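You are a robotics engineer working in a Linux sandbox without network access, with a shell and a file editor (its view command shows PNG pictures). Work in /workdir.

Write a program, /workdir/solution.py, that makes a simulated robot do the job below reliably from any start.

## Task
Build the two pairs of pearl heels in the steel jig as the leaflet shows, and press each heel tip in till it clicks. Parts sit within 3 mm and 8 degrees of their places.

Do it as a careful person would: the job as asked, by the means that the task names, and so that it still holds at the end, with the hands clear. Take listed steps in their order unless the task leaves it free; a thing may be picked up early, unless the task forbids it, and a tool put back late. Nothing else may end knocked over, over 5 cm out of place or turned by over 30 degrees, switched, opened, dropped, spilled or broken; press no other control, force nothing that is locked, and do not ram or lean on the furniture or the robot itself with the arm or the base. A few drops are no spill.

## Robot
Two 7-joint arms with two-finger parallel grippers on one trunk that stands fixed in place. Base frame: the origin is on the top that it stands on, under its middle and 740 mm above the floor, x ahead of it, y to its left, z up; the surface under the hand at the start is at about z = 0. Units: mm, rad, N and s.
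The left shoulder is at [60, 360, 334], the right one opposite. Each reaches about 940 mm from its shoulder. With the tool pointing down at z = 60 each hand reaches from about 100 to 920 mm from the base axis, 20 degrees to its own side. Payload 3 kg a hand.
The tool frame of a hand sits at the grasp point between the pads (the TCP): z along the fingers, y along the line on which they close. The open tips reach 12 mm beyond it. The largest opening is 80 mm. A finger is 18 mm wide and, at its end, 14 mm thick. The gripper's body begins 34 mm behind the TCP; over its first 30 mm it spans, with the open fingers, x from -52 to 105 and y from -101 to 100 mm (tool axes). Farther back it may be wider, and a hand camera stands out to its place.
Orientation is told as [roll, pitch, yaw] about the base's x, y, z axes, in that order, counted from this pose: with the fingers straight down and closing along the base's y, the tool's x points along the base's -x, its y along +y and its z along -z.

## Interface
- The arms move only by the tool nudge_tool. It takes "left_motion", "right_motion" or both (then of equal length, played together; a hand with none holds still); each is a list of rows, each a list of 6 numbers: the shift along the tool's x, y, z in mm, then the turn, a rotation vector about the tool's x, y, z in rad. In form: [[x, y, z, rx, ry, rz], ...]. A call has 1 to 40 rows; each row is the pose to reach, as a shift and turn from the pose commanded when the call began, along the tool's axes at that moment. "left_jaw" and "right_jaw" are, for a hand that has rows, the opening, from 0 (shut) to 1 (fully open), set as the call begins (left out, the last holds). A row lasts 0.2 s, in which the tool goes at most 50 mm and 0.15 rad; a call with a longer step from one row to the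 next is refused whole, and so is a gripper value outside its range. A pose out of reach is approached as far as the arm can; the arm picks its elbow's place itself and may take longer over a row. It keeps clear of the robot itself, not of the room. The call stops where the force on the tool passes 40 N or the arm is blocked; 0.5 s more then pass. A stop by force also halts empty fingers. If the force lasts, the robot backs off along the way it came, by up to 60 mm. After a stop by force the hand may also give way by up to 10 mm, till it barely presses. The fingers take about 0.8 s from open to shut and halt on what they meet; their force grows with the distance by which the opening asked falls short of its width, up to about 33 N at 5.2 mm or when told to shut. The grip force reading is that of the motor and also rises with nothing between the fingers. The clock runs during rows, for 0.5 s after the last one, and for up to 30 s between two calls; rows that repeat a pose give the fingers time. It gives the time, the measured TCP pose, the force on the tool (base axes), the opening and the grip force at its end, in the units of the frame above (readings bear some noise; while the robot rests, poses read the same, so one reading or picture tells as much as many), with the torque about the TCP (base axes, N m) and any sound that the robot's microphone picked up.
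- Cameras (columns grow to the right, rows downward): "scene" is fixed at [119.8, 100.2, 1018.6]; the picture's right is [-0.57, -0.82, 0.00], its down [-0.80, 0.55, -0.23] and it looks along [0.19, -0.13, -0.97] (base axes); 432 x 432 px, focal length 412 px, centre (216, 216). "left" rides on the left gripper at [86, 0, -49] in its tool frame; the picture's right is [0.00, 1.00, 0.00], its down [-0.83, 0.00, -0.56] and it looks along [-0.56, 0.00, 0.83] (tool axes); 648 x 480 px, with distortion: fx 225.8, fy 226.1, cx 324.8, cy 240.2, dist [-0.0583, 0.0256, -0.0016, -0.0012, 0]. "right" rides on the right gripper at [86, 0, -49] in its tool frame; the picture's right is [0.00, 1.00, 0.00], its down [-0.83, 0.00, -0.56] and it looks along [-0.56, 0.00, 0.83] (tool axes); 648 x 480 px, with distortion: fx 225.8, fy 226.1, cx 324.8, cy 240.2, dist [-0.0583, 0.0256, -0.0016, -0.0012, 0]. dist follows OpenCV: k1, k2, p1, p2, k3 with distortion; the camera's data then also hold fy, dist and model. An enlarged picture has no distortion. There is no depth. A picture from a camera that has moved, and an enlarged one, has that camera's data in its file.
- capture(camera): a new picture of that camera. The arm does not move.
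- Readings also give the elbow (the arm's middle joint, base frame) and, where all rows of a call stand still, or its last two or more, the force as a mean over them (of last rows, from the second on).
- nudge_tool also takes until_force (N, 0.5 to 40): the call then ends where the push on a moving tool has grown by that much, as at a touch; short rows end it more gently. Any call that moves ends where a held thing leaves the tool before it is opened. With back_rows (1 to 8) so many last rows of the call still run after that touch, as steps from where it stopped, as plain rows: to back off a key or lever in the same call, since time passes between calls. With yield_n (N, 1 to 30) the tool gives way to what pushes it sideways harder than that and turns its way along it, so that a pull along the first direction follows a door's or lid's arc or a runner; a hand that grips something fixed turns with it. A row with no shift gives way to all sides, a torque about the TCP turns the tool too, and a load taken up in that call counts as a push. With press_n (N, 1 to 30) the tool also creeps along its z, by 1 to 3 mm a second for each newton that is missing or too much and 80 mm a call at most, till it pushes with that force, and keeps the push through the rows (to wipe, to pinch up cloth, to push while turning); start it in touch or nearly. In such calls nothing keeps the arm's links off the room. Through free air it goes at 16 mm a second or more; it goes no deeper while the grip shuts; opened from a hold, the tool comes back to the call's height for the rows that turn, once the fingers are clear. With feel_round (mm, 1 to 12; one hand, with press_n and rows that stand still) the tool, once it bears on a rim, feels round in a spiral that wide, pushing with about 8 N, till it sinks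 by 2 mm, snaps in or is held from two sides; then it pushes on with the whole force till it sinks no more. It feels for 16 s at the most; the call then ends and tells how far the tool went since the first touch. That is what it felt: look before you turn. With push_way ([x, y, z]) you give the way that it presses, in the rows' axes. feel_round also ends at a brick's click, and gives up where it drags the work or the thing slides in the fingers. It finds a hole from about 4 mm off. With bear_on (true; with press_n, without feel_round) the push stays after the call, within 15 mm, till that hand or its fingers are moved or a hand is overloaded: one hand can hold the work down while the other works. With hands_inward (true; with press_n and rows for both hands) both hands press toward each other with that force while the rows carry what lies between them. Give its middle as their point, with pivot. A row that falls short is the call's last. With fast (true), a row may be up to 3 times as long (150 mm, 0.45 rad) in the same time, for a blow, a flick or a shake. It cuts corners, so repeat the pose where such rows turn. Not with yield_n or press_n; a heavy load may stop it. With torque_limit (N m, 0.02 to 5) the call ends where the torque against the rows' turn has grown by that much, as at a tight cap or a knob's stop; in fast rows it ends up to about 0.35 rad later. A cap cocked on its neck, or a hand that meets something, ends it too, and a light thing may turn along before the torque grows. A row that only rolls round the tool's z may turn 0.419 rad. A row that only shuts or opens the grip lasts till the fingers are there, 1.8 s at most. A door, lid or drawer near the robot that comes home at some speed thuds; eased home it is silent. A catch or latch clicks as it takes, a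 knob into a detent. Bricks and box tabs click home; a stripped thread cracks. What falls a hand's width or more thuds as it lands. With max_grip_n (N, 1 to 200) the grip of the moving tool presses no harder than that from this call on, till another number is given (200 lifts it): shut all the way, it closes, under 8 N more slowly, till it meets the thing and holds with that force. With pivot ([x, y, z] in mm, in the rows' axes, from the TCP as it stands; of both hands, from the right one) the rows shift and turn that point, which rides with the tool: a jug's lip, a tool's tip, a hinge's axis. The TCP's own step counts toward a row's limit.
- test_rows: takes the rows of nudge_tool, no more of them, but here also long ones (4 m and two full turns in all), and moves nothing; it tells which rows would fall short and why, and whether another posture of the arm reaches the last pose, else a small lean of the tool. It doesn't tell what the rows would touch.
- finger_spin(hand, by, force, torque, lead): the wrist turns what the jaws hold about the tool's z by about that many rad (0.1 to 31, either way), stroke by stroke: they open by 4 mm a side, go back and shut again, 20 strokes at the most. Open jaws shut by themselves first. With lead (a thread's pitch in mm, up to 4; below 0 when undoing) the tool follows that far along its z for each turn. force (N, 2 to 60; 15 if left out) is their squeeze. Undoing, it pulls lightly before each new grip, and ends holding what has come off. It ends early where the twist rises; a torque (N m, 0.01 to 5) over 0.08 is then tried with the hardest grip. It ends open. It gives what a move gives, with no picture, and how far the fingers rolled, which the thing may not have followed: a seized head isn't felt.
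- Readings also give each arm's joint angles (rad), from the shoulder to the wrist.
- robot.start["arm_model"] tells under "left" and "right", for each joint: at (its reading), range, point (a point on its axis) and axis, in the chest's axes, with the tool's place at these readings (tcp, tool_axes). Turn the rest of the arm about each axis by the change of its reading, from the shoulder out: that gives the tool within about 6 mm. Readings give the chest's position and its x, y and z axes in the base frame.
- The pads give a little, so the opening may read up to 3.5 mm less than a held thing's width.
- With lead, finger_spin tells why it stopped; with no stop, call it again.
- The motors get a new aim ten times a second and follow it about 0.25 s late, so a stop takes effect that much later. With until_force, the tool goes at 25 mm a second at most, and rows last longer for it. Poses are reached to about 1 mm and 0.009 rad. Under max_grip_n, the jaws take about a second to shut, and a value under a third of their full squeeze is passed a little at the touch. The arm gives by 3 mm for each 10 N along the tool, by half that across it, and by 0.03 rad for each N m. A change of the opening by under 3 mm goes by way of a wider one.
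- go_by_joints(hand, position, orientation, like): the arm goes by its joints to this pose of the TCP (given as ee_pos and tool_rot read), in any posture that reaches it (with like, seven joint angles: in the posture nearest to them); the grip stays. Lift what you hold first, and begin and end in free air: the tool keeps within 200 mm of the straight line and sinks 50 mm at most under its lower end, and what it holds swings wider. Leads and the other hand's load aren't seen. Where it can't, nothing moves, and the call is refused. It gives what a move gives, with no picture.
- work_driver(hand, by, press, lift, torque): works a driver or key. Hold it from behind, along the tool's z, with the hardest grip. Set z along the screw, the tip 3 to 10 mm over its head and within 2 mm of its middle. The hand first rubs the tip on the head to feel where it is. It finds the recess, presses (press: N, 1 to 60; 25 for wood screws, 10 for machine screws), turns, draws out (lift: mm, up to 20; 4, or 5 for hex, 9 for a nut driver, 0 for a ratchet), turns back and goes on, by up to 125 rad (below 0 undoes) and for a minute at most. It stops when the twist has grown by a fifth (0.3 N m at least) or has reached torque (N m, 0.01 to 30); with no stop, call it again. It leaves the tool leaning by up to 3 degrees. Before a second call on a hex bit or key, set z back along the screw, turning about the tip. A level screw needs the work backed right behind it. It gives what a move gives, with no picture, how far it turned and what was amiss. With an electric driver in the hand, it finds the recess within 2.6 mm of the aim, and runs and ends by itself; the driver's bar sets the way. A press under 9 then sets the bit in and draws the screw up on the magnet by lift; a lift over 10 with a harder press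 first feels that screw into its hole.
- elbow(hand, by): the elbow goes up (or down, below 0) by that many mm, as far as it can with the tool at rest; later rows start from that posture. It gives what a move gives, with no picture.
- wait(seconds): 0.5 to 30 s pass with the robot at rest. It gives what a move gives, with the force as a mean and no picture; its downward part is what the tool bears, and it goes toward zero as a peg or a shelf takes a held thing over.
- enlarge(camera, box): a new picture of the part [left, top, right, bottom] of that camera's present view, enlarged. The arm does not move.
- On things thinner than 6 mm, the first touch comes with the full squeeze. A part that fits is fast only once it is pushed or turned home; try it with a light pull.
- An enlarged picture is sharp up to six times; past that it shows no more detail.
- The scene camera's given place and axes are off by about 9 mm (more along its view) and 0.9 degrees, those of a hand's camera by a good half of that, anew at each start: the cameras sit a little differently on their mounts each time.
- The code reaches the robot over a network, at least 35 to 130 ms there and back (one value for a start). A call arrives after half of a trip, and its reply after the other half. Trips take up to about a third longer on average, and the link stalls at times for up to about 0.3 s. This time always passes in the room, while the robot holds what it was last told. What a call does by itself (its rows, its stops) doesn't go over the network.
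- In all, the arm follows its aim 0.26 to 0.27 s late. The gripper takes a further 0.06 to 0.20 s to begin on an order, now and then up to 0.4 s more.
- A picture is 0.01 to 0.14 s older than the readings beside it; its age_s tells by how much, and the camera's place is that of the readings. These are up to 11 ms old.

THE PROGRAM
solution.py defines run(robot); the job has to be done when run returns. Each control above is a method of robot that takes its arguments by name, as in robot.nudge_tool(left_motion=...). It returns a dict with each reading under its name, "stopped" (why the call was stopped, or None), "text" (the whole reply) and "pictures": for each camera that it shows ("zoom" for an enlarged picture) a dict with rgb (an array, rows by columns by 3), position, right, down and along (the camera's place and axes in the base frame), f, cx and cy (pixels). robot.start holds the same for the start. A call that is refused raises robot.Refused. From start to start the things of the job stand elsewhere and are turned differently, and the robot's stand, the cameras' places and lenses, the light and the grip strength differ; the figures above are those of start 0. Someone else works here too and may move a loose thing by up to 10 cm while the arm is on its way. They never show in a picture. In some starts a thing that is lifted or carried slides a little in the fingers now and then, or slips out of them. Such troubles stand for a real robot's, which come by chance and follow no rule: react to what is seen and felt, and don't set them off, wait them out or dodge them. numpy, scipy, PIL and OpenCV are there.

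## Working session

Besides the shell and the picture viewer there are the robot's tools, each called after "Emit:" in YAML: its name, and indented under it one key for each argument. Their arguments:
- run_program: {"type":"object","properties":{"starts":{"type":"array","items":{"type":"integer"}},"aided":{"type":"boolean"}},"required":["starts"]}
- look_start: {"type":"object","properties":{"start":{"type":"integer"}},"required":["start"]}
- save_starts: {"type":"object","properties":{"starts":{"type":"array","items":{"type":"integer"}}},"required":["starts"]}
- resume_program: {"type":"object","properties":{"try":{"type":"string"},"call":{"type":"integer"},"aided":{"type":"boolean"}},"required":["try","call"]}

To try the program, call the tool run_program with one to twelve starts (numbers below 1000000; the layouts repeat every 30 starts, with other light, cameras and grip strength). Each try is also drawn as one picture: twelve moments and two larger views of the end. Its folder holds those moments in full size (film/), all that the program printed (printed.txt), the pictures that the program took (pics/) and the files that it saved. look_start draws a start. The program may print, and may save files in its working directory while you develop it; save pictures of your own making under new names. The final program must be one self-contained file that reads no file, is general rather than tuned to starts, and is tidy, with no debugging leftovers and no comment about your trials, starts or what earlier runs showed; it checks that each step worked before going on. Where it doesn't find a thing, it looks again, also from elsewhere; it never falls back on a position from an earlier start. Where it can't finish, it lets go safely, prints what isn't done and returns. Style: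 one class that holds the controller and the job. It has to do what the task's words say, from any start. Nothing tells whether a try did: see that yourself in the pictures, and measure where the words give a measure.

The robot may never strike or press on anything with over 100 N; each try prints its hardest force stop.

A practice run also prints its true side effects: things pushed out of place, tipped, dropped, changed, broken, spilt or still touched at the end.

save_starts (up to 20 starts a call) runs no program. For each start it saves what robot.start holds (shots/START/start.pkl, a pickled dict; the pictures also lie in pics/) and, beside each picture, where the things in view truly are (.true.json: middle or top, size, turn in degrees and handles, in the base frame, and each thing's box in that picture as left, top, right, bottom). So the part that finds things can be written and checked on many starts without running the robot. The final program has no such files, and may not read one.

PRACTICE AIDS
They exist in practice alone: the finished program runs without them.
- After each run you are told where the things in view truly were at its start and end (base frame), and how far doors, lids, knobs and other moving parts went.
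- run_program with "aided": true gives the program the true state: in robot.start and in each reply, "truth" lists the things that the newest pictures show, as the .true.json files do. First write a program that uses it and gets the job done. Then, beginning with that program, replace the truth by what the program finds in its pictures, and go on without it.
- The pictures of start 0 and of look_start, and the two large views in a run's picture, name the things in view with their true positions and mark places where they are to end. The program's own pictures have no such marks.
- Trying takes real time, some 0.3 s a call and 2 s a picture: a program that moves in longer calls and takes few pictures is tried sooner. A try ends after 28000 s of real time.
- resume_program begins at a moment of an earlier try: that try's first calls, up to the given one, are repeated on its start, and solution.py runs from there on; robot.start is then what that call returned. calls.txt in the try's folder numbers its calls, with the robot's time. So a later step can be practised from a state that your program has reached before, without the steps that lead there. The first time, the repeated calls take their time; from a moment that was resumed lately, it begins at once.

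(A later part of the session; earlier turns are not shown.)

```bash
cd /workdir && ls && wc -l src/*.py && cat src/00_head.py src/10_geom.py src/20_contour.py
```

```text
ba.py
base.py
dev.py
dv.py
fs.py
gv.py
kin.py
mont.py
pics
prof.py
runs
shots
shp.py
solution.py
src
st.py
start0
tile.py
tr.py
v
   61 src/00_head.py
   67 src/10_geom.py
  207 src/20_contour.py
  132 src/25_models.py
  155 src/40_arm.py
  622 total
"""Build two pairs of pearl heels in the steel jig, in the order of the leaflet.

Lengths are in mm. A pose is a 4 x 4 matrix in the base frame. Things are found by fitting their
contours to enlarged pictures of the hand cameras, which are first calibrated on the jig.
"""
import heapq
from functools import partial
from types import SimpleNamespace as Record

import cv2
import numpy as np
from scipy import sparse
from scipy.spatial.transform import Rotation

HANDS = ('left', 'right')
UP = np.array([0.0, 0.0, 1.0])
TOOL_DOWN = np.diag([-1.0, 1.0, -1.0])
RAY_STEPS = np.array([0.8, 1.6, 3, 5, 7.5, 10, 14, 19, 25, 32, 40])

# The kit. The jig's frame lies on the table, under the middle of the row of pockets; y runs along the row.
MAT_TOP, POCKET_FLOOR, POCKET_RIM, POST_SHOULDER, POST_TOP = 9.0, 19.8, 22.2, 34.0, 46.0
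POCKET_YS, POST_Y = (87.0, 29.0, -29.0, -87.0), 132.0
POCKET_RADIUS, POCKET_FLAT = 22.5, 18.3
KEEPER_HALF = np.array([26.0, 146.0, 4.0])
SHOULDER, TUBE_TOP = 26.0, 60.0

# Turned parts, with z along the axis. outer, bore: (z, radius). flat: how far from the axis the -x side is cut.
# rims: (radius, z, fillet, rise of the two faces' normals, shows as a crease, polarity).
# flanks: (radius, z, rise of the normal, length). grip: the stretch of the axis that the pads take hold of.
# floor: the fingers stay above this z.
SHAPES = {
    'block': Record(
        flat=17.4, ball=0, width=8.0, grip=(37.0, 55.0), floor=29.0, bottom=0.0, top=60.0, middle=20.0,
        outer=[(0, 21.4), (8, 21.4), (12, 19.8), (16, 16.2), (20, 13.5), (25.9, 11.7), (26, 4), (60, 3.8)],
        bore=[(50, -1), (57, 1.6), (60, 2.5)],
        rims=[(21.5, 0.2, 0.2, -90, 0, 0, 0), (17.9, 6.6, 3.8, 0, 40, 0, 0), (12.0, 25.9, 0, 15, 90, 1, 0),
              (3.45, 60.1, 0, 35, 90, 1, 0), (2.5, 60.1, 0, 90, 150, 1, -1), (3.97, 59.2, 0, 0, 35, 0, 0)],
        flanks=[(21.7, z, 0, 2) for z in (2, 4, 6)] + [(3.97, z, 0, 2.5) for z in np.arange(28, 59, 2.5)]),
    'ring': Record(
        flat=99, ball=0, width=25.0, grip=(-3.7, 3.7), floor=-3.0, bottom=-3.75, top=3.75, middle=0.0,
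        outer=[(-3.7, 10), (-2.8, 12.5), (2.8, 12.5), (3.7, 10)],
        bore=[(-3.7, 5.2), (-2.9, 4.4), (2.9, 4.4), (3.7, 5.2)],
        rims=[(12.05, 2.8, 0.5, -30, 80, 0, 0), (12.05, -2.8, 0.5, -80, 30, 0, 0),
              (12.55, 3.0, 0, -90, 0, 1, 0), (12.55, -3.0, 0, 0, 90, 1, 0),
              (5.17, 3.7, 0, 90, 135, 1, 0), (4.38, 2.9, 0, 135, 180, 1, 0),
              (5.17, -3.7, 0, -90, -135, 1, 0), (4.38, -2.9, 0, -135, -180, 1, 0)],
        flanks=[]),
    'pearl': Record(
        flat=99, ball=14.98, width=30.0, grip=(-5.0, 5.0), floor=-12.0, bottom=-13.0, top=13.0, middle=0.0,
        outer=[(z, np.sqrt(15 ** 2 - z ** 2) - 0.1) for z in np.linspace(-13, 13, 15)],
        bore=[(-13, 5.2), (-12.2, 4.4), (12.2, 4.4), (13, 5.2)],
        rims=[(5.17, 13.0, 0, 90, 135, 1, 0), (4.38, 12.2, 0, 135, 180, 1, -1), (7.2, 13.0, 0, 60, 90, 0, 0),
              (5.17, -13.0, 0, -90, -135, 1, 0), (4.38, -12.2, 0, -135, -180, 1, -1), (7.2, -13.0, 0, -90, -60, 0, 0)],
        flanks=[]),
    'tip': Record(
        flat=99, ball=0, width=18.0, grip=(-5.5, 5.5), floor=-9.5, bottom=-17.4, top=6.0, middle=0.0,
        outer=[(-17.4, 1.6), (-5.5, 1.6), (-5.4, 8.7), (6, 8.7)], bore=[(0, -1)],
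        rims=[(7.65, 4.7, 1.3, 0, 90, 0, 0), (8.95, -1.3, 0, -1, 1, 1, -1), (8.65, -5.2, 0.3, -90, 0, 1, 0),
              (0.6, -16.4, 1.0, -90, 0, 0, 0)],
        flanks=[(8.95, z, 0, 2) for z in (-4, 0, 2, 4)] + [(1.6, z, 0, 1.5) for z in np.arange(-15.5, -6, 1.5)]),
}


# ---------------------------------------------------------------- geometry

def unit(v):
    v = np.asarray(v, float)
    return v / np.maximum(np.linalg.norm(v, axis=-1, keepdims=True), 1e-12)


def dot(a, b):
    return np.einsum('...i,...i->...', a, b)


def turn(vector):
    """Rotation matrices of rotation vectors."""
    return Rotation.from_rotvec(np.array(vector, float)).as_matrix()


def turn_vector(matrix):
    return Rotation.from_matrix(np.array(matrix, float)).as_rotvec()


def angle_between(a, b):
    return np.arccos(np.clip(dot(unit(a), unit(b)), -1, 1))


def swing(a, b):
    """The shortest rotation that takes direction a to direction b."""
    axis = np.cross(a, b)
    if np.linalg.norm(axis) < 1e-9:
        axis = np.cross(a, [0.6, 0.48, 0.64])
    return turn(unit(axis) * angle_between(a, b))


def frame(position=(0, 0, 0), rotation=None):
    """A pose as a 4 x 4 matrix; stacks of positions or rotations give stacks of poses."""
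    position = np.asarray(position, float)
    rotation = np.eye(3) if rotation is None else np.asarray(rotation, float)
    pose = np.zeros(np.broadcast_shapes(position.shape[:-1], rotation.shape[:-2]) + (4, 4))
    pose[..., :3, :3], pose[..., :3, 3], pose[..., 3, 3] = rotation, position, 1
    return pose


def inverse(pose):
    return np.linalg.inv(pose)


def carry(pose, points):
    """Points (..., n, 3) given in a pose's own frame, in the outer frame."""
    return points @ np.swapaxes(pose[..., :3, :3], -1, -2) + pose[..., None, :3, 3]


def shifted(pose, shift):
    moved = pose.copy()
    moved[..., :3, 3] += shift
    return moved


def tool_axes(roll=0.0, pitch=0.0, yaw=0.0):
    return Rotation.from_euler('xyz', [roll, pitch, yaw]).as_matrix() @ TOOL_DOWN


def sphere_directions(count):
    k = np.arange(count) + 0.5
    z = 1 - 2 * k / count
    azimuth = k * np.pi * (3 - np.sqrt(5))
    return np.c_[np.sqrt(1 - z * z) * np.cos(azimuth), np.sqrt(1 - z * z) * np.sin(azimuth), z]


# ---------------------------------------------------------------- contour models
# A model maps eye positions (h, 3), given in the thing's frame, to its contour: points (h, n, 3),
# unit directions across the contour, a mask of those in sight, and for each point its polarity
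# (+1 brighter along that direction, -1 darker, 0 either) and the length of contour it stands for.

def edge_points(eye, points, outward, low, high, fillet, crease):
    """Contour along a level edge between two faces whose normals rise by `low` and `high` degrees."""
    sight = unit(eye[:, None] - points)
    n0, n1 = (outward * np.cos(a)[..., None] + UP * np.sin(a)[..., None] for a in np.radians([low, high]))
    f0, f1 = dot(n0, sight), dot(n1, sight)
    outline = (f0 > 0) != (f1 > 0)
    across = unit(np.cross(np.cross(UP, outward), sight))
    sense = np.where(outline, dot(across, n0 + n1), dot(across, n1 - n0))
    across = across * np.sign(sense)[..., None]
    points = points + fillet[..., None] * np.where(outline[..., None], across, unit(n0 + n1))
    return points, across, outline | (crease & (f0 > 0))


def rim_contour(shape, eye):
    rims = np.array(shape.rims, float)
    counts = np.clip((rims[:, 0] + rims[:, 2]) * 3, 16, 54).astype(int)
    r, z, fillet, low, high, crease, polarity = np.repeat(rims, counts, 0).T
    azimuth = np.concatenate([(np.arange(n) + 0.5) * 2 * np.pi / n for n in counts])
    outward = np.c_[np.cos(azimuth), np.sin(azimuth), 0 * azimuth]
    points = outward * r[:, None] + UP * z[:, None]
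    length = 2 * np.pi * (r + fillet) / np.repeat(counts, counts)
    cut = points[:, 0] < fillet - shape.flat
    points[cut, 0], outward[cut] = fillet[cut] - shape.flat, (-1, 0, 0)
    return edge_points(eye, points, outward, low, high, fillet, crease > 0) + (polarity, length)


def flank_contour(shape, eye):
    """Where the line of sight grazes the smooth sides of a turned part."""
    r, z, rise, length = np.repeat(np.array(shape.flanks, float), 2, 0).T
    rise, side = np.radians(rise), np.resize([1, -1], len(r))
    reach = np.maximum(np.hypot(eye[:, :1], eye[:, 1:2]), 1e-6)
    cosine = (r - np.tan(rise) * (eye[:, 2:] - z)) / reach
    azimuth = np.arctan2(eye[:, 1:2], eye[:, :1]) + side * np.arccos(np.clip(cosine, -1, 1))
    outward = np.stack([np.cos(azimuth), np.sin(azimuth), 0 * azimuth], -1)
    points = outward * r[:, None] + UP * z[:, None]
    across = outward * np.cos(rise)[:, None] + UP * np.sin(rise)[:, None]
    seen = (abs(cosine) < 1) & ((r < 0.7 * shape.flat) | (outward[..., 0] > -0.6))
    return points, across, seen, 0 * r, length


def ball_contour(shape, eye, count=48):
    sight = unit(eye)[:, None]
    first = unit(np.cross(sight, [0.6, 0.48, 0.64]))
    around = (np.arange(count) * 2 * np.pi / count)[:, None]
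    sine = (shape.ball / np.linalg.norm(eye, axis=1))[:, None, None]
    across = (first * np.cos(around) + np.cross(sight, first) * np.sin(around)) * np.sqrt(1 - sine ** 2) + sight * sine
    points = across * shape.ball
    seen = abs(points[..., 2]) < shape.outer[-1][0] - 0.3
    return points, across, seen, np.zeros(count), np.full(count, 2 * np.pi * shape.ball / count)


def join_contours(pieces):
    return tuple(np.concatenate([piece[k] for piece in pieces], 1 if k < 3 else 0) for k in range(5))


def within(shape, points):
    """Which points lie in the material of a turned part."""
    r, z = np.hypot(points[..., 0], points[..., 1]), points[..., 2]
    return ((r < np.interp(z, *np.transpose(shape.outer), left=0, right=0) - 0.15)
            & (r > np.interp(z, *np.transpose(shape.bore)) + 0.15) & (points[..., 0] > 0.2 - shape.flat))


def part_contour(shape, eye):
    pieces = [rim_contour(shape, eye)]
    if shape.flanks:
        pieces.append(flank_contour(shape, eye))
    if shape.ball:
        pieces.append(ball_contour(shape, eye))
    points, across, seen, polarity, length = join_contours(pieces)
    start = points[seen]
    rays = start[:, None] + unit(eye[np.nonzero(seen)[0]] - start)[:, None] * RAY_STEPS[:, None]
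    seen[seen] = ~within(shape, rays).any(1)
    return points, across, seen, polarity, length


# ---------------------------------------------------------------- fitting models to pictures

def project(view, points):
    local = (points - view.pose[:3, 3]) @ view.pose[:3, :3]
    return view.centre + view.f * local[..., :2] / np.maximum(local[..., 2:], 1e-3)


def sight_lines(view, pixels):
    pixels = (np.asarray(pixels, float) - view.centre) / view.f
    return unit(np.concatenate([pixels, np.ones_like(pixels[..., :1])], -1) @ view.pose[:3, :3].T)


def on_level(view, pixels, height):
    """Where the lines of sight through these pixels meet the level plane at that height."""
    lines = sight_lines(view, pixels)
    return view.pose[:3, 3] + lines * (height - view.pose[2, 3]) / np.minimum(lines[..., 2:], -1e-3)


def in_picture(view, pixels, margin=3):
    rows, columns = view.rgb.shape[:2]
    return ((pixels > margin) & (pixels < (columns - 1 - margin, rows - 1 - margin))).all(-1)


def sample(image, pixels):
    """Interpolated values of an image at pixels of any shape (..., 2)."""
    flat = pixels.reshape(-1, 2).astype(np.float32)
    padded = np.zeros((len(flat) // 1024 + 1, 1024, 2), np.float32)
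    padded.reshape(-1, 2)[:len(flat)] = flat
    values = cv2.remap(image, padded, None, cv2.INTER_LINEAR, borderMode=cv2.BORDER_REPLICATE)
    return values.reshape((-1,) + image.shape[2:])[:len(flat)].reshape(pixels.shape[:-1] + image.shape[2:])


def smoothed(view, sigma):
    """The picture blurred by about sigma pixels, on a scale on which shade hides no contrast."""
    level = int(np.clip(round(2 * np.log2(max(sigma, 0.1))), 0, 8))
    if level not in view.blurs:
        tone = 50 * np.log(view.rgb.astype(np.float32) + 45)
        view.blurs[level] = cv2.GaussianBlur(tone, (0, 0), 2 ** (level / 2))
    return view.blurs[level], 2 ** (level / 2)


def unhidden(view, points):
    """Which points are in the picture and not behind the fingers or the hand."""
    pixels = project(view, points)
    clear = in_picture(view, pixels) & ((points - view.pose[:3, 3]) @ view.pose[:3, 2] > 10)
    if view.tool is not None:
        to_tool = inverse(view.tool)
        eye = carry(to_tool, view.pose[None, :3, 3])[0]
        span = carry(to_tool, points) - eye
        span[abs(span) < 1e-9] = 1e-9
        for low, high in view.screens:
            a, b = (low - eye) / span, (high - eye) / span
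            enter, leave = np.minimum(a, b).max(-1), np.maximum(a, b).min(-1)
            clear &= (enter > leave) | (enter > 1) | (leave < 0)
    return clear


def find_edges(view, points, across, polarity, reach):
    """For each contour point: how far (mm) the likeliest edge within reach lies, and how clear it is (0 to 1)."""
    pixels = project(view, points)
    stride = project(view, points + 0.1 * across) * 10 - pixels * 10
    scale = np.median(np.linalg.norm(stride, axis=1))
    step = max(reach / 5, 0.6 / scale)
    image, sigma = smoothed(view, 0.8 * step * scale)
    offsets = np.arange(-7, 8) * step
    profile = sample(image, pixels[:, None] + stride[:, None] * offsets[:, None])
    slope = (profile[:, 2:] - profile[:, :-2]) * max(1, sigma / (step * scale))
    bright = slope.mean(2)
    power = np.sqrt(bright ** 2 + 2 * ((slope - bright[..., None]) ** 2).sum(2))
    power = np.where(polarity[:, None] * bright < 0, 0.15 * power, power)
    before, here, after = power[:, :-2], power[:, 1:-1], power[:, 2:]
    merit = ((here >= before) & (here >= after)) * here / (here + 12) * np.exp(-0.5 * (np.arange(-5, 6) / 3.5) ** 2)
    row, best = np.arange(len(points)), merit.argmax(1)
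    before, here, after = before[row, best], here[row, best], after[row, best]
    offset = (best - 5 + np.clip(0.5 * (before - after) / np.minimum(before - 2 * here + after, -1e-6), -.5, .5)) * step
    along = unit(stride[:, ::-1] * (1, -1)) * sigma * 1.5
    ends = sample(image, (pixels + stride * offset[:, None])[:, None] + np.stack([along, -along], 1))
    here = np.maximum(here - 0.7 * abs((ends[:, 0] - ends[:, 1]).mean(1)), 0)
    return offset, (merit[row, best] > 0) * here ** 2 / (here ** 2 + 2.5 ** 2)


def measure(view, model, poses, reach):
    """Compare a model at several poses with one picture. One row for each contour point in sight."""
    eye = np.einsum('hji,hj->hi', poses[:, :3, :3], view.pose[:3, 3] - poses[:, :3, 3])
    points, across, seen, polarity, length = model(eye)
    points, across = carry(poses, points), across @ np.swapaxes(poses[:, :3, :3], 1, 2)
    seen[seen] = unhidden(view, points[seen])
    owner, index = np.nonzero(seen)
    points, across = points[seen], across[seen]
    offset, clarity = find_edges(view, points, across, polarity[index], reach) if len(owner) else np.zeros((2, 0))
    return Record(owner=owner, index=index, points=points, across=across, offset=offset, clarity=clarity,
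                  length=length[index])


def fit(views, model, poses, reaches, prior=None):
    """Draw each pose onto the edges of the pictures, searching `reaches` mm in turn.

    prior(poses) gives further equations: rows (h, k, 6) on shift and turn, and their right sides (h, k).
    Returns the poses, the length of contour that each explains, and the share that this is of all in sight.
    """
    poses = np.array(poses, float).reshape(-1, 4, 4)
    count = len(poses)
    for reach in reaches:
        found = [measure(view, model, poses, reach) for view in views]
        owner, points, across, offset, clarity, length = (
            np.concatenate([getattr(f, name) for f in found])
            for name in ('owner', 'points', 'across', 'offset', 'clarity', 'length'))
        rows = np.c_[across, np.cross(points - poses[owner, :3, 3], across)]
        gather = sparse.csr_matrix((np.ones(len(owner)), (owner, np.arange(len(owner)))), (count, len(owner)))
        base = np.tile(np.diag([0.05] * 3 + [8.0] * 3) / reach ** 2, (count, 1, 1))
        pull = np.zeros((count, 6))
        if prior:
            extra, wanted = prior(poses)
            base += np.swapaxes(extra, 1, 2) @ extra
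            pull += np.einsum('hki,hk->hi', extra, wanted)
        squares = (rows[:, :, None] * rows[:, None]).reshape(-1, 36)
        miss = offset
        for spread in (0.6 * reach, 0.35 * reach, 0.25 * reach):
            weight = clarity / (1 + (miss / spread) ** 2) ** 2 / (0.08 + 0.4 * reach) ** 2
            normal = base + (gather @ (squares * weight[:, None])).reshape(-1, 6, 6)
            step = np.linalg.solve(normal, (pull + gather @ (rows * (weight * offset)[:, None]))[..., None])[..., 0]
            miss = offset - dot(rows, step[owner])
        poses = frame(poses[:, :3, 3] + step[:, :3], turn(step[:, 3:]) @ poses[:, :3, :3])
    explained = gather @ (length * clarity * np.exp(-0.5 * (miss / (0.06 + 0.25 * reach)) ** 2))
    return poses, explained, explained / np.maximum(gather @ length, 1e-6)
```

```bash
cd /workdir && cat src/25_models.py src/40_arm.py dev.py tile.py tr.py
```

```text
def straight(start, end, count):
    """Points along a line; the material lies to its left."""
    start, end = np.array(start, float), np.array(end, float)
    way = unit(end - start)
    points = start + (end - start) * ((np.arange(count) + 0.5) / count)[:, None]
    return points, np.tile([way[1], -way[0]], (count, 1)), np.full(count, np.linalg.norm(end - start) / count)


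def hollow(y, radius, count, span=np.pi):
    """Points round a hole on the y axis."""
    azimuth = span * (2 * (np.arange(count) + 0.5) / count - 1)
    around = np.c_[np.cos(azimuth), np.sin(azimuth)]
    return (0, y) + radius * around, -around, np.full(count, 2 * span * radius / count)


def level_edges(*edges):
    """A model out of (outline, z, rise of the two faces' normals, crease, polarity)."""
    table = np.vstack([np.c_[points, np.full(len(points), z), outward, 0 * length, length, np.tile(rest, (len(points), 1))]
                       for (points, outward, length), z, *rest in edges])

    def contour(eye):
        low, high, crease, polarity = table[:, 7:].T
        return edge_points(eye, table[:, :3], table[:, 3:6], low, high, 0 * low, crease > 0) + (polarity, table[:, 6])
    return contour


def jig_model(pockets=POCKET_YS):
    walls = [straight((-30, 116), (-30, -116), 60), straight((30, -116), (30, 116), 60),
             straight((-28, -116), (28, -116), 14), straight((28, 116), (-28, 116), 14)]
    for y in pockets:
        walls += [hollow(y, POCKET_RADIUS, 40, 2.35), straight((-POCKET_FLAT, y - 10), (-POCKET_FLAT, y + 10), 8)]
    label = [straight((-45, 108), (-45, 8), 24), straight((-32, 8), (-32, 108), 24),
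             straight((-44, 8), (-33, 8), 5), straight((-33, 108), (-44, 108), 5)]
    return level_edges(*[(wall, POCKET_RIM, 0, 90, 0, 1) for wall in walls],
                       *[(wall, POCKET_FLOOR, -1, 1, 1, -1) for wall in walls],
                       *[(side, POCKET_FLOOR - 0.4, 89, 91, 1, 0) for side in label])


def keeper_model():
    x, y, z = KEEPER_HALF
    sides = [straight((-x, y - 8), (-x, 8 - y), 56), straight((x, 8 - y), (x, y - 8), 56),
             straight((8 - x, -y), (x - 8, -y), 10), straight((x - 8, y), (8 - x, y), 10)]
    holes = [hollow(at, 17.1, 32) for at in POCKET_YS]
    eyes = [hollow(at, 4.5, 14) for at in (POST_Y, -POST_Y)]
    return level_edges(*[(edge, z, 0, 90, 1, 0) for edge in sides + holes + eyes],
                       *[(edge, -z, -90, 0, 0, 0) for edge in sides + holes])


MODELS = {kind: partial(part_contour, shape) for kind, shape in SHAPES.items()}
MODELS.update(keeper=keeper_model(), jig=jig_model())


def held_near(target, shift, lean, spin=0.0):
    """A prior for fit(): the pose lies within `shift` mm (along the target's axes), `lean` and `spin` rad of a target."""
    weights = 1 / np.r_[np.broadcast_to(shift, 3), np.broadcast_to(lean, 2), spin or np.inf]
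    axes = target[:3, :3].T

    def equations(poses):
        rows = np.zeros((len(poses), 6, 6))
        rows[:, :3, :3], rows[:, 3:, 3:] = axes, axes
        twist = turn_vector(target[:3, :3] @ np.swapaxes(poses[:, :3, :3], 1, 2)) if spin else np.cross(poses[:, :3, 2], axes[2])
        gap = np.c_[(target[:3, 3] - poses[:, :3, 3]) @ axes.T, twist @ axes.T]
        return rows * weights[:, None], gap * weights
    return equations


def calibrate(views, mount, jig, reaches):
    """The camera's true mount on the tool and the jig's pose, from pictures of the jig taken from several sides."""
    for reach in reaches:
        rows, offset, clarity = [], [], []
        for view in views:
            view.pose = view.tool @ mount
            found = measure(view, MODELS['jig'], jig[None], reach)
            points, across = carry(inverse(view.pose), found.points), found.across @ view.pose[:3, :3]
            rows.append(np.c_[-across, -np.cross(points, across),
                              found.across, np.cross(found.points - jig[:3, 3], found.across)])
            offset.append(found.offset)
            clarity.append(found.clarity)
        rows, offset, clarity = np.vstack(rows), np.concatenate(offset), np.concatenate(clarity)
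        stiffness = np.array([0.2, 0.2, 0.2, 1e4, 1e4, 1e4, 0.01, 0.01, 300, 3e7, 3e7, 100]) * max(1, reach) ** 2
        wanted = np.r_[np.zeros(8), -jig[2, 3], np.cross(jig[:3, 2], UP)[:2], 0]
        miss = offset
        for spread in (0.6, 0.4, 0.3, 0.3):
            weight = clarity / (1 + (miss / (spread * reach)) ** 2) ** 2
            step = np.linalg.solve(rows.T @ (rows * weight[:, None]) + np.diag(stiffness),
                                   rows.T @ (weight * offset) + stiffness * wanted)
            miss = offset - rows @ step
        mount = mount @ frame(step[:3], turn(step[3:6]))
        jig = frame(jig[:3, 3] + step[6:9], turn(step[9:]) @ jig[:3, :3])
    for view in views:
        view.pose = view.tool @ mount
    return mount, jig, np.mean((clarity > 0.4) & (abs(miss) < 0.3))


def top_view(view, corner, size, pixel, height):
    """The picture laid onto a level plane (rows along x, columns along y), and where it has content."""
    x, y = np.meshgrid(*(start + np.arange(0, length, pixel) for start, length in zip(corner, size)), indexing='ij')
    points = np.stack([x, y, np.full_like(x, height)], -1)
    scale = view.f / np.linalg.norm(view.pose[:3, 3] - points.mean((0, 1)))
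    image = cv2.GaussianBlur(view.rgb.astype(np.float32), (0, 0), max(0.4 * pixel * scale, 0.3))
    return sample(image, project(view, points)), unhidden(view, points.reshape(-1, 3)).reshape(x.shape)


def colour_features(rgb):
    """Brightness, greenness and blueness of colours, all as logarithms."""
    red, green, blue = np.moveaxis(np.log(np.asarray(rgb, np.float32) + 12), -1, 0)
    return np.stack([(red + green + blue) / 3, green - (red + blue) / 2 + 0.3 * (blue - red), blue - (red + green) / 2], -1)


def spot_jig(view):
    """The level pose at which the jig's pattern on the green mat best matches a picture, and how well."""
    corner, pixel = np.array([100.0, -800.0]), 2.0
    image, valid = top_view(view, corner, (520, 1600), pixel, POCKET_RIM)
    features = colour_features(image)
    layers = [np.where(valid, layer, np.median(layer[valid]) if valid.any() else 0).astype(np.float32)
              for layer in (features[..., 0], np.clip(features[..., 1], 0, 0.25))]
    noise = np.random.default_rng(0).normal(0, 0.02, valid.shape).astype(np.float32)
    best = (-1, None)
    for yaw in np.radians(np.arange(-15, 16, 2.5)):
        grid = np.stack(np.meshgrid(np.arange(-70, 71, pixel), np.arange(-174, 175, pixel), indexing='ij'), -1)
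        x, y = np.moveaxis(grid @ turn(UP * yaw)[:2, :2], -1, 0)
        steel, nest = (abs(x + 5) < 41) & (abs(y) < 150), (abs(x) < 30) & (abs(y) < 116)
        pocket = (np.hypot(x, abs(abs(y) - 58) - 29) < POCKET_RADIUS) & (x > -POCKET_FLAT)
        patterns = (0.4 + 0.6 * steel - 1.0 * nest + 0.8 * pocket, 1.0 - steel)
        match = sum(cv2.matchTemplate(layer + noise, pattern.astype(np.float32), cv2.TM_CCOEFF_NORMED)
                    for layer, pattern in zip(layers, patterns)) / 2
        if match.max() > best[0]:
            cell = np.array(np.unravel_index(match.argmax(), match.shape))
            best = (match.max(), frame(np.r_[corner + cell * pixel + (70, 174), 0], turn(UP * yaw)))
    return best


# ---------------------------------------------------------------- arm, hand and room
# The robot is modelled by balls (x, y, z, radius), the room by boxes and upright cylinders.

def finger_balls(opening):
    tip = [(x, y, z, 2.0) for x in (-7, 0, 7) for y in (2, 7, 12) for z in (10, 3, -4)]
    shank = [(x, y, z, 5.5) for x in (-5, 5) for y, z in ((11, -11), (15, -19), (20, -27))]
    one = np.array(tip + shank) + (0, opening / 2, 0, 0)
    return np.vstack([one, one * (1, -1, 1, 1)])


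HAND_BALLS = np.array(
    [(x, y, -41, 7) for x in (-14, 0, 14) for y in np.linspace(-94, 94, 19)]
    + [(0, y, z, 23) for y in np.linspace(-79, 79, 9) for z in (-60, -88)]
    + [(x, y, z, 8) for x in (-45, -32) for y in (-10, 0, 10) for z in (-53, -77)]
    + [(92, y, -63, 20) for y in (-4, 4)] + [(65, 0, -78, 9), (45, 0, -88, 9)]
    + [(0, 0, z, 48) for z in (-135, -175, -215, -250)] + [(0, y, -132, 26) for y in (-72, 72)], float)


def hand_screens(opening):
    """Boxes, in the tool's frame, that hide things from the hand's camera."""
    side = opening / 2
    boxes = [((-9.6, side - 0.5, -7), (9.6, side + 15, 12.6)), ((-11, side + 5, -18), (11, side + 22, -5)),
             ((-11, side + 10, -40), (11, side + 29, -17))]
    boxes += [((a[0], -b[1], a[2]), (b[0], -a[1], b[2])) for a, b in boxes]
    return np.array(boxes + [((-23, -103, -110), (23, 103, -33))], float)


def make_arm(model, chest):
    """Joint axes and balls of one arm at its start posture."""
    points, axes = carry(chest, np.array(model['point'])), unit(model['axis']) @ chest[:3, :3].T
    tool = chest @ frame(model['tcp'], Rotation.from_matrix(np.transpose(model['tool_axes'])).as_matrix())
    shoulder, elbow, wrist = points[1], points[3], points[5]
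    upper, fore = unit(points[2] - shoulder), axes[4] * np.sign(axes[4] @ (wrist - elbow))
    balls = [(0, shoulder * (1, 1, 0) + (x, 0, z), r)
             for x, z, r in ((-8, 10, 84), (-70, 30, 90), (0, 75, 68), (0, 130, 60), (0, 180, 60), (0, 230, 62), (0, 280, 64))]
    balls += [(1, shoulder + axes[1] * side, 60) for side in (-68, 0, 68)]
    balls += [(2, shoulder + upper * along, 60) for along in (70, 130, 190, 250)]
    balls += [(3, elbow + axes[3] * side, 60) for side in (-52, 52)]
    balls += [(5, wrist - fore * back + axes[5] * side, r) for back, side, r in (
        (340, 0, 60), (280, 0, 56), (225, 0, 54), (165, 45, 42), (110, 72, 36), (55, 80, 40), (0, 78, 52))]
    balls += [(6, wrist, 54), (6, (wrist + tool[:3, 3] - 207 * tool[:3, 2]) / 2, 52)]
    link, centre, radius = (np.array(column) for column in zip(*balls))
    low, high = np.transpose(model['range'])
    return Record(at=np.array(model['at']), low=low, high=high, points=points, axes=axes, tool=tool, base=shoulder * (1, 1, 0),
                  link=link, centre=centre, radius=radius.astype(float), yaw_sign=np.sign(axes[0, 2]))


def link_poses(arm, joints):
    """How each link (n, 8) has moved from the start posture."""
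    links = [np.tile(np.eye(4), (len(joints), 1, 1))]
    for k in range(7):
        skew = np.cross(np.eye(3), arm.axes[k])
        angle = (joints[:, k] - arm.at[k])[:, None, None]
        rotation = np.eye(3) + np.sin(angle) * skew + (1 - np.cos(angle)) * (skew @ skew)
        links.append(links[-1] @ frame(arm.points[k] - rotation @ arm.points[k], rotation))
    return np.stack(links, 1)


def tool_pose(arm, joints):
    return link_poses(arm, np.atleast_2d(joints))[:, 7] @ arm.tool


def arm_balls(arm, joints):
    """Centres of the arm's balls (n, m, 3) and the tool's poses."""
    links = link_poses(arm, np.atleast_2d(joints))
    moved = links[:, arm.link]
    return np.einsum('nmij,mj->nmi', moved[..., :3, :3], arm.centre) + moved[..., :3, 3], links[:, 7] @ arm.tool


def solve_joints(arm, goals, joints, rounds=30, margin=0.06):
    """Joint angles for the goals, from the given ones on, and which goals they reach."""
    joints = np.array(joints, float)
    for _ in range(rounds + 1):
        links = link_poses(arm, joints)
        tool = links[:, 7] @ arm.tool
        error = np.c_[(goals[..., :3, 3] - tool[:, :3, 3]) / 300,
                      turn_vector(goals[..., :3, :3] @ np.swapaxes(tool[:, :3, :3], 1, 2))]
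        if abs(error).max() < 2e-4:
            break
        axes = np.einsum('nkij,kj->nki', links[:, :7, :3, :3], arm.axes)
        points = np.einsum('nkij,kj->nki', links[:, :7, :3, :3], arm.points) + links[:, :7, :3, 3]
        columns = np.concatenate([np.cross(axes, tool[:, None, :3, 3] - points) / 300, axes], 2)
        for _ in range(2):
            step = (columns @ np.linalg.solve(np.swapaxes(columns, 1, 2) @ columns + 4e-4 * np.eye(6), error[..., None]))[..., 0]
            stuck = ((joints <= arm.low + margin) & (step < 0)) | ((joints >= arm.high - margin) & (step > 0))
            if not stuck.any():
                break
            columns = columns * ~stuck[..., None]
        step /= np.maximum(1, abs(step).max(1, keepdims=True) / 0.5)
        joints = np.clip(joints + step, arm.low + margin, arm.high - margin)
    return joints, np.linalg.norm(error, axis=1) < 3e-3


def ball_gaps(centres, radii, others, other_radii):
    """The smallest gap between two sets of balls, for each posture."""
    squares = dot(centres, centres)[..., None] + dot(others, others)[..., None, :] - 2 * centres @ np.swapaxes(others, -1, -2)
    return (np.sqrt(np.maximum(squares, 0)) - radii[:, None] - other_radii).min((-1, -2))


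def box(pose, low, high):
    low, high = np.array(low, float), np.array(high, float)
    return Record(pose=pose @ frame((low + high) / 2), half=(high - low) / 2, round=False)


def cylinder(pose, radius, low, high):
    return Record(pose=pose @ frame(UP * (low + high) / 2), half=np.array([radius, radius, (high - low) / 2]), round=True)


def solids_of(kind, pose):
    if kind == 'keeper':
        return [box(pose, -KEEPER_HALF, KEEPER_HALF)]
    tiers = {'block': [(21.7, 0, 12), (17, 12, 19), (13, 19, SHOULDER), (4, SHOULDER, TUBE_TOP)],
             'ring': [(12.5, -3.75, 3.75)], 'pearl': [(15, -7, 7), (12.5, -13, 13)],
             'tip': [(9, -5.5, 6), (1.6, -17.4, -5.5)], 'clutter': [(16, -15, 15)]}[kind]
    return [cylinder(pose, *tier) for tier in tiers]


def balls_of(kind):
    """Balls that stand for a carried thing, in its own frame."""
    if kind == 'keeper':
        return np.array([(x, y, 0, 6) for x in (-21, 0, 21) for y in np.linspace(-141, 141, 19)], float)
    return np.array({'block': [(14 * np.cos(a), 14 * np.sin(a), 7, 8) for a in np.arange(8) * np.pi / 4],
                     'ring': [(8 * np.cos(a), 8 * np.sin(a), 0, 4.5) for a in np.arange(8) * np.pi / 4],
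                     'pearl': [(0, 0, 0, 15)], 'tip': [(0, 0, 0, 10), (0, 0, -14, 3.5)]}[kind], float)


def room_gaps(solids, centres, radii):
    """The smallest gap between balls (n, m, 3) and the solids or the table, for each of the n; at most 40 mm."""
    gaps = np.minimum(centres[..., 2] - radii, 40.0)
    low, high = centres.min((0, 1)) - radii.max() - 40, centres.max((0, 1)) + radii.max() + 40
    for solid in solids:
        middle, extent = solid.pose[:3, 3], abs(solid.pose[:3, :3]) @ solid.half
        if (middle + extent < low).any() or (middle - extent > high).any():
            continue
        near = (abs(centres - middle) < extent + 40 + radii[:, None]).all(-1)
        local = abs((centres[near] - middle) @ solid.pose[:3, :3])
        excess = np.c_[np.hypot(local[:, 0], local[:, 1]), local[:, 2]] - solid.half[1:] if solid.round else local - solid.half
        distance = np.linalg.norm(np.maximum(excess, 0), axis=1) + np.minimum(excess.max(1), 0)
        gaps[near] = np.minimum(gaps[near], distance - np.broadcast_to(radii, near.shape)[near])
    return gaps.min(1)


def fixtures(jig):
    """What stands fixed round the jig: mat, jig, tip rack, pegs, leaflet, wall and the bench beside the mat."""
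    leaflet = jig @ frame((170, -14, 0), turn((0, 0.35, 0)))
    solids = [box(jig, (-170, -420, 0), (170, 420, MAT_TOP)), box(jig, (-46, -150, 0), (36, 150, POCKET_FLOOR)),
              box(jig, (-30, -116, 0), (30, 116, POCKET_RIM)), box(jig, (-128, -99, 0), (-102, 99, 21)),
              box(leaflet, (0, -218, -40), (200, 218, 290)), box(jig, (370, -1500, 0), (900, 1500, 1500)),
              box(jig, (30, 540, 0), (400, 1500, 230)), box(jig, (-400, 500, 0), (400, 1500, 15))]
    for y in (POST_Y, -POST_Y):
        solids += [cylinder(jig @ frame((0, y, 0)), 8, 0, POST_SHOULDER), cylinder(jig @ frame((0, y, 0)), 4, 0, POST_TOP),
                   box(jig, (93, y * 0.83 - 7, 0), (137, y * 0.83 + 7, 21))]
    return solids + [cylinder(jig @ frame((-115, y, 0)), 4, 0, 19) for y in (-270, -200, 200, 270)]
import glob,pickle
exec(''.join(open(f).read() for f in sorted(glob.glob('/workdir/src/*.py'))))
M0=turn([-0.4688,-0.4677,1.5205])
def oldview(z,p,R,off=(-4.32,.49,6.34),rv=(-.0025,.0015,.0042)):
    tool=frame(p,R)
    return Record(rgb=z['rgb'],f=z['f'],centre=np.array([z['cx'],z['cy']])-.5,pose=tool@frame(np.array([86,0,-49.])+off,M0@turn(rv)),tool=None,screens=[],blurs={})
def draw(view,model,pose,im=None,S=1,reach=.3):
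    if im is None: im=cv2.resize(view.rgb[:,:,::-1],None,fx=S,fy=S,interpolation=cv2.INTER_CUBIC)
    m=measure(view,model,pose[None],reach)
    for (u,v),o,c in zip((project(view,m.points)+.5)*S-.5,m.offset,m.clarity):
        cv2.circle(im,(int(round(u*16)),int(round(v*16))),22,(0,255,0) if c>.4 and abs(o)<.5*reach else (0,0,255),-1,cv2.LINE_AA,4)
    return im
def grid(ims,n,out,flip=True,scale=1):
    H=max(i.shape[0] for i in ims);W=max(i.shape[1] for i in ims)
    ims=[cv2.copyMakeBorder(np.ascontiguousarray(i[::-1,::-1] if flip else i),0,H-i.shape[0],0,W-i.shape[1],0) for i in ims]
    while len(ims)%n: ims.append(np.zeros_like(ims[0]))
    im=np.vstack([np.hstack(ims[i:i+n]) for i in range(0,len(ims),n)])
    cv2.imwrite(out,im if scale==1 else cv2.resize(im,None,fx=scale,fy=scale,interpolation=cv2.INTER_AREA))
import sys,cv2,numpy as np
out=sys.argv[1]; n=int(sys.argv[2]); flip=sys.argv[3]=='f'
ims=[cv2.imread(f) for f in sys.argv[4:]]
if flip: ims=[i[::-1,::-1] for i in ims]
H=max(i.shape[0] for i in ims);W=max(i.shape[1] for i in ims)
ims=[cv2.copyMakeBorder(np.ascontiguousarray(i),0,H-i.shape[0],0,W-i.shape[1],0) for i in ims]
while len(ims)%n: ims.append(np.zeros_like(ims[0]))
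cv2.imwrite(out,np.vstack([np.hstack(ims[i:i+n]) for i in range(0,len(ims),n)]))
import json,sys
for i in map(int,sys.argv[1:]):
    seen={}
    for c in ('scene','left','right'):
        for t in json.load(open(f'shots/{i}/pics/000_{c}.true.json'))['things']:
            seen[(t['name'],tuple(t['centre']))]=t
    print('---',i,len(seen))
    for k in sorted(seen):
        t=seen[k]
        ex={a:b for a,b in t.items() if a not in('name','centre','size','yaw','tilt','foot_top_z','box')}
        print(t['name'],t['centre'],t['size'],t['yaw'],t['tilt'],t['foot_top_z'],ex or '')
```

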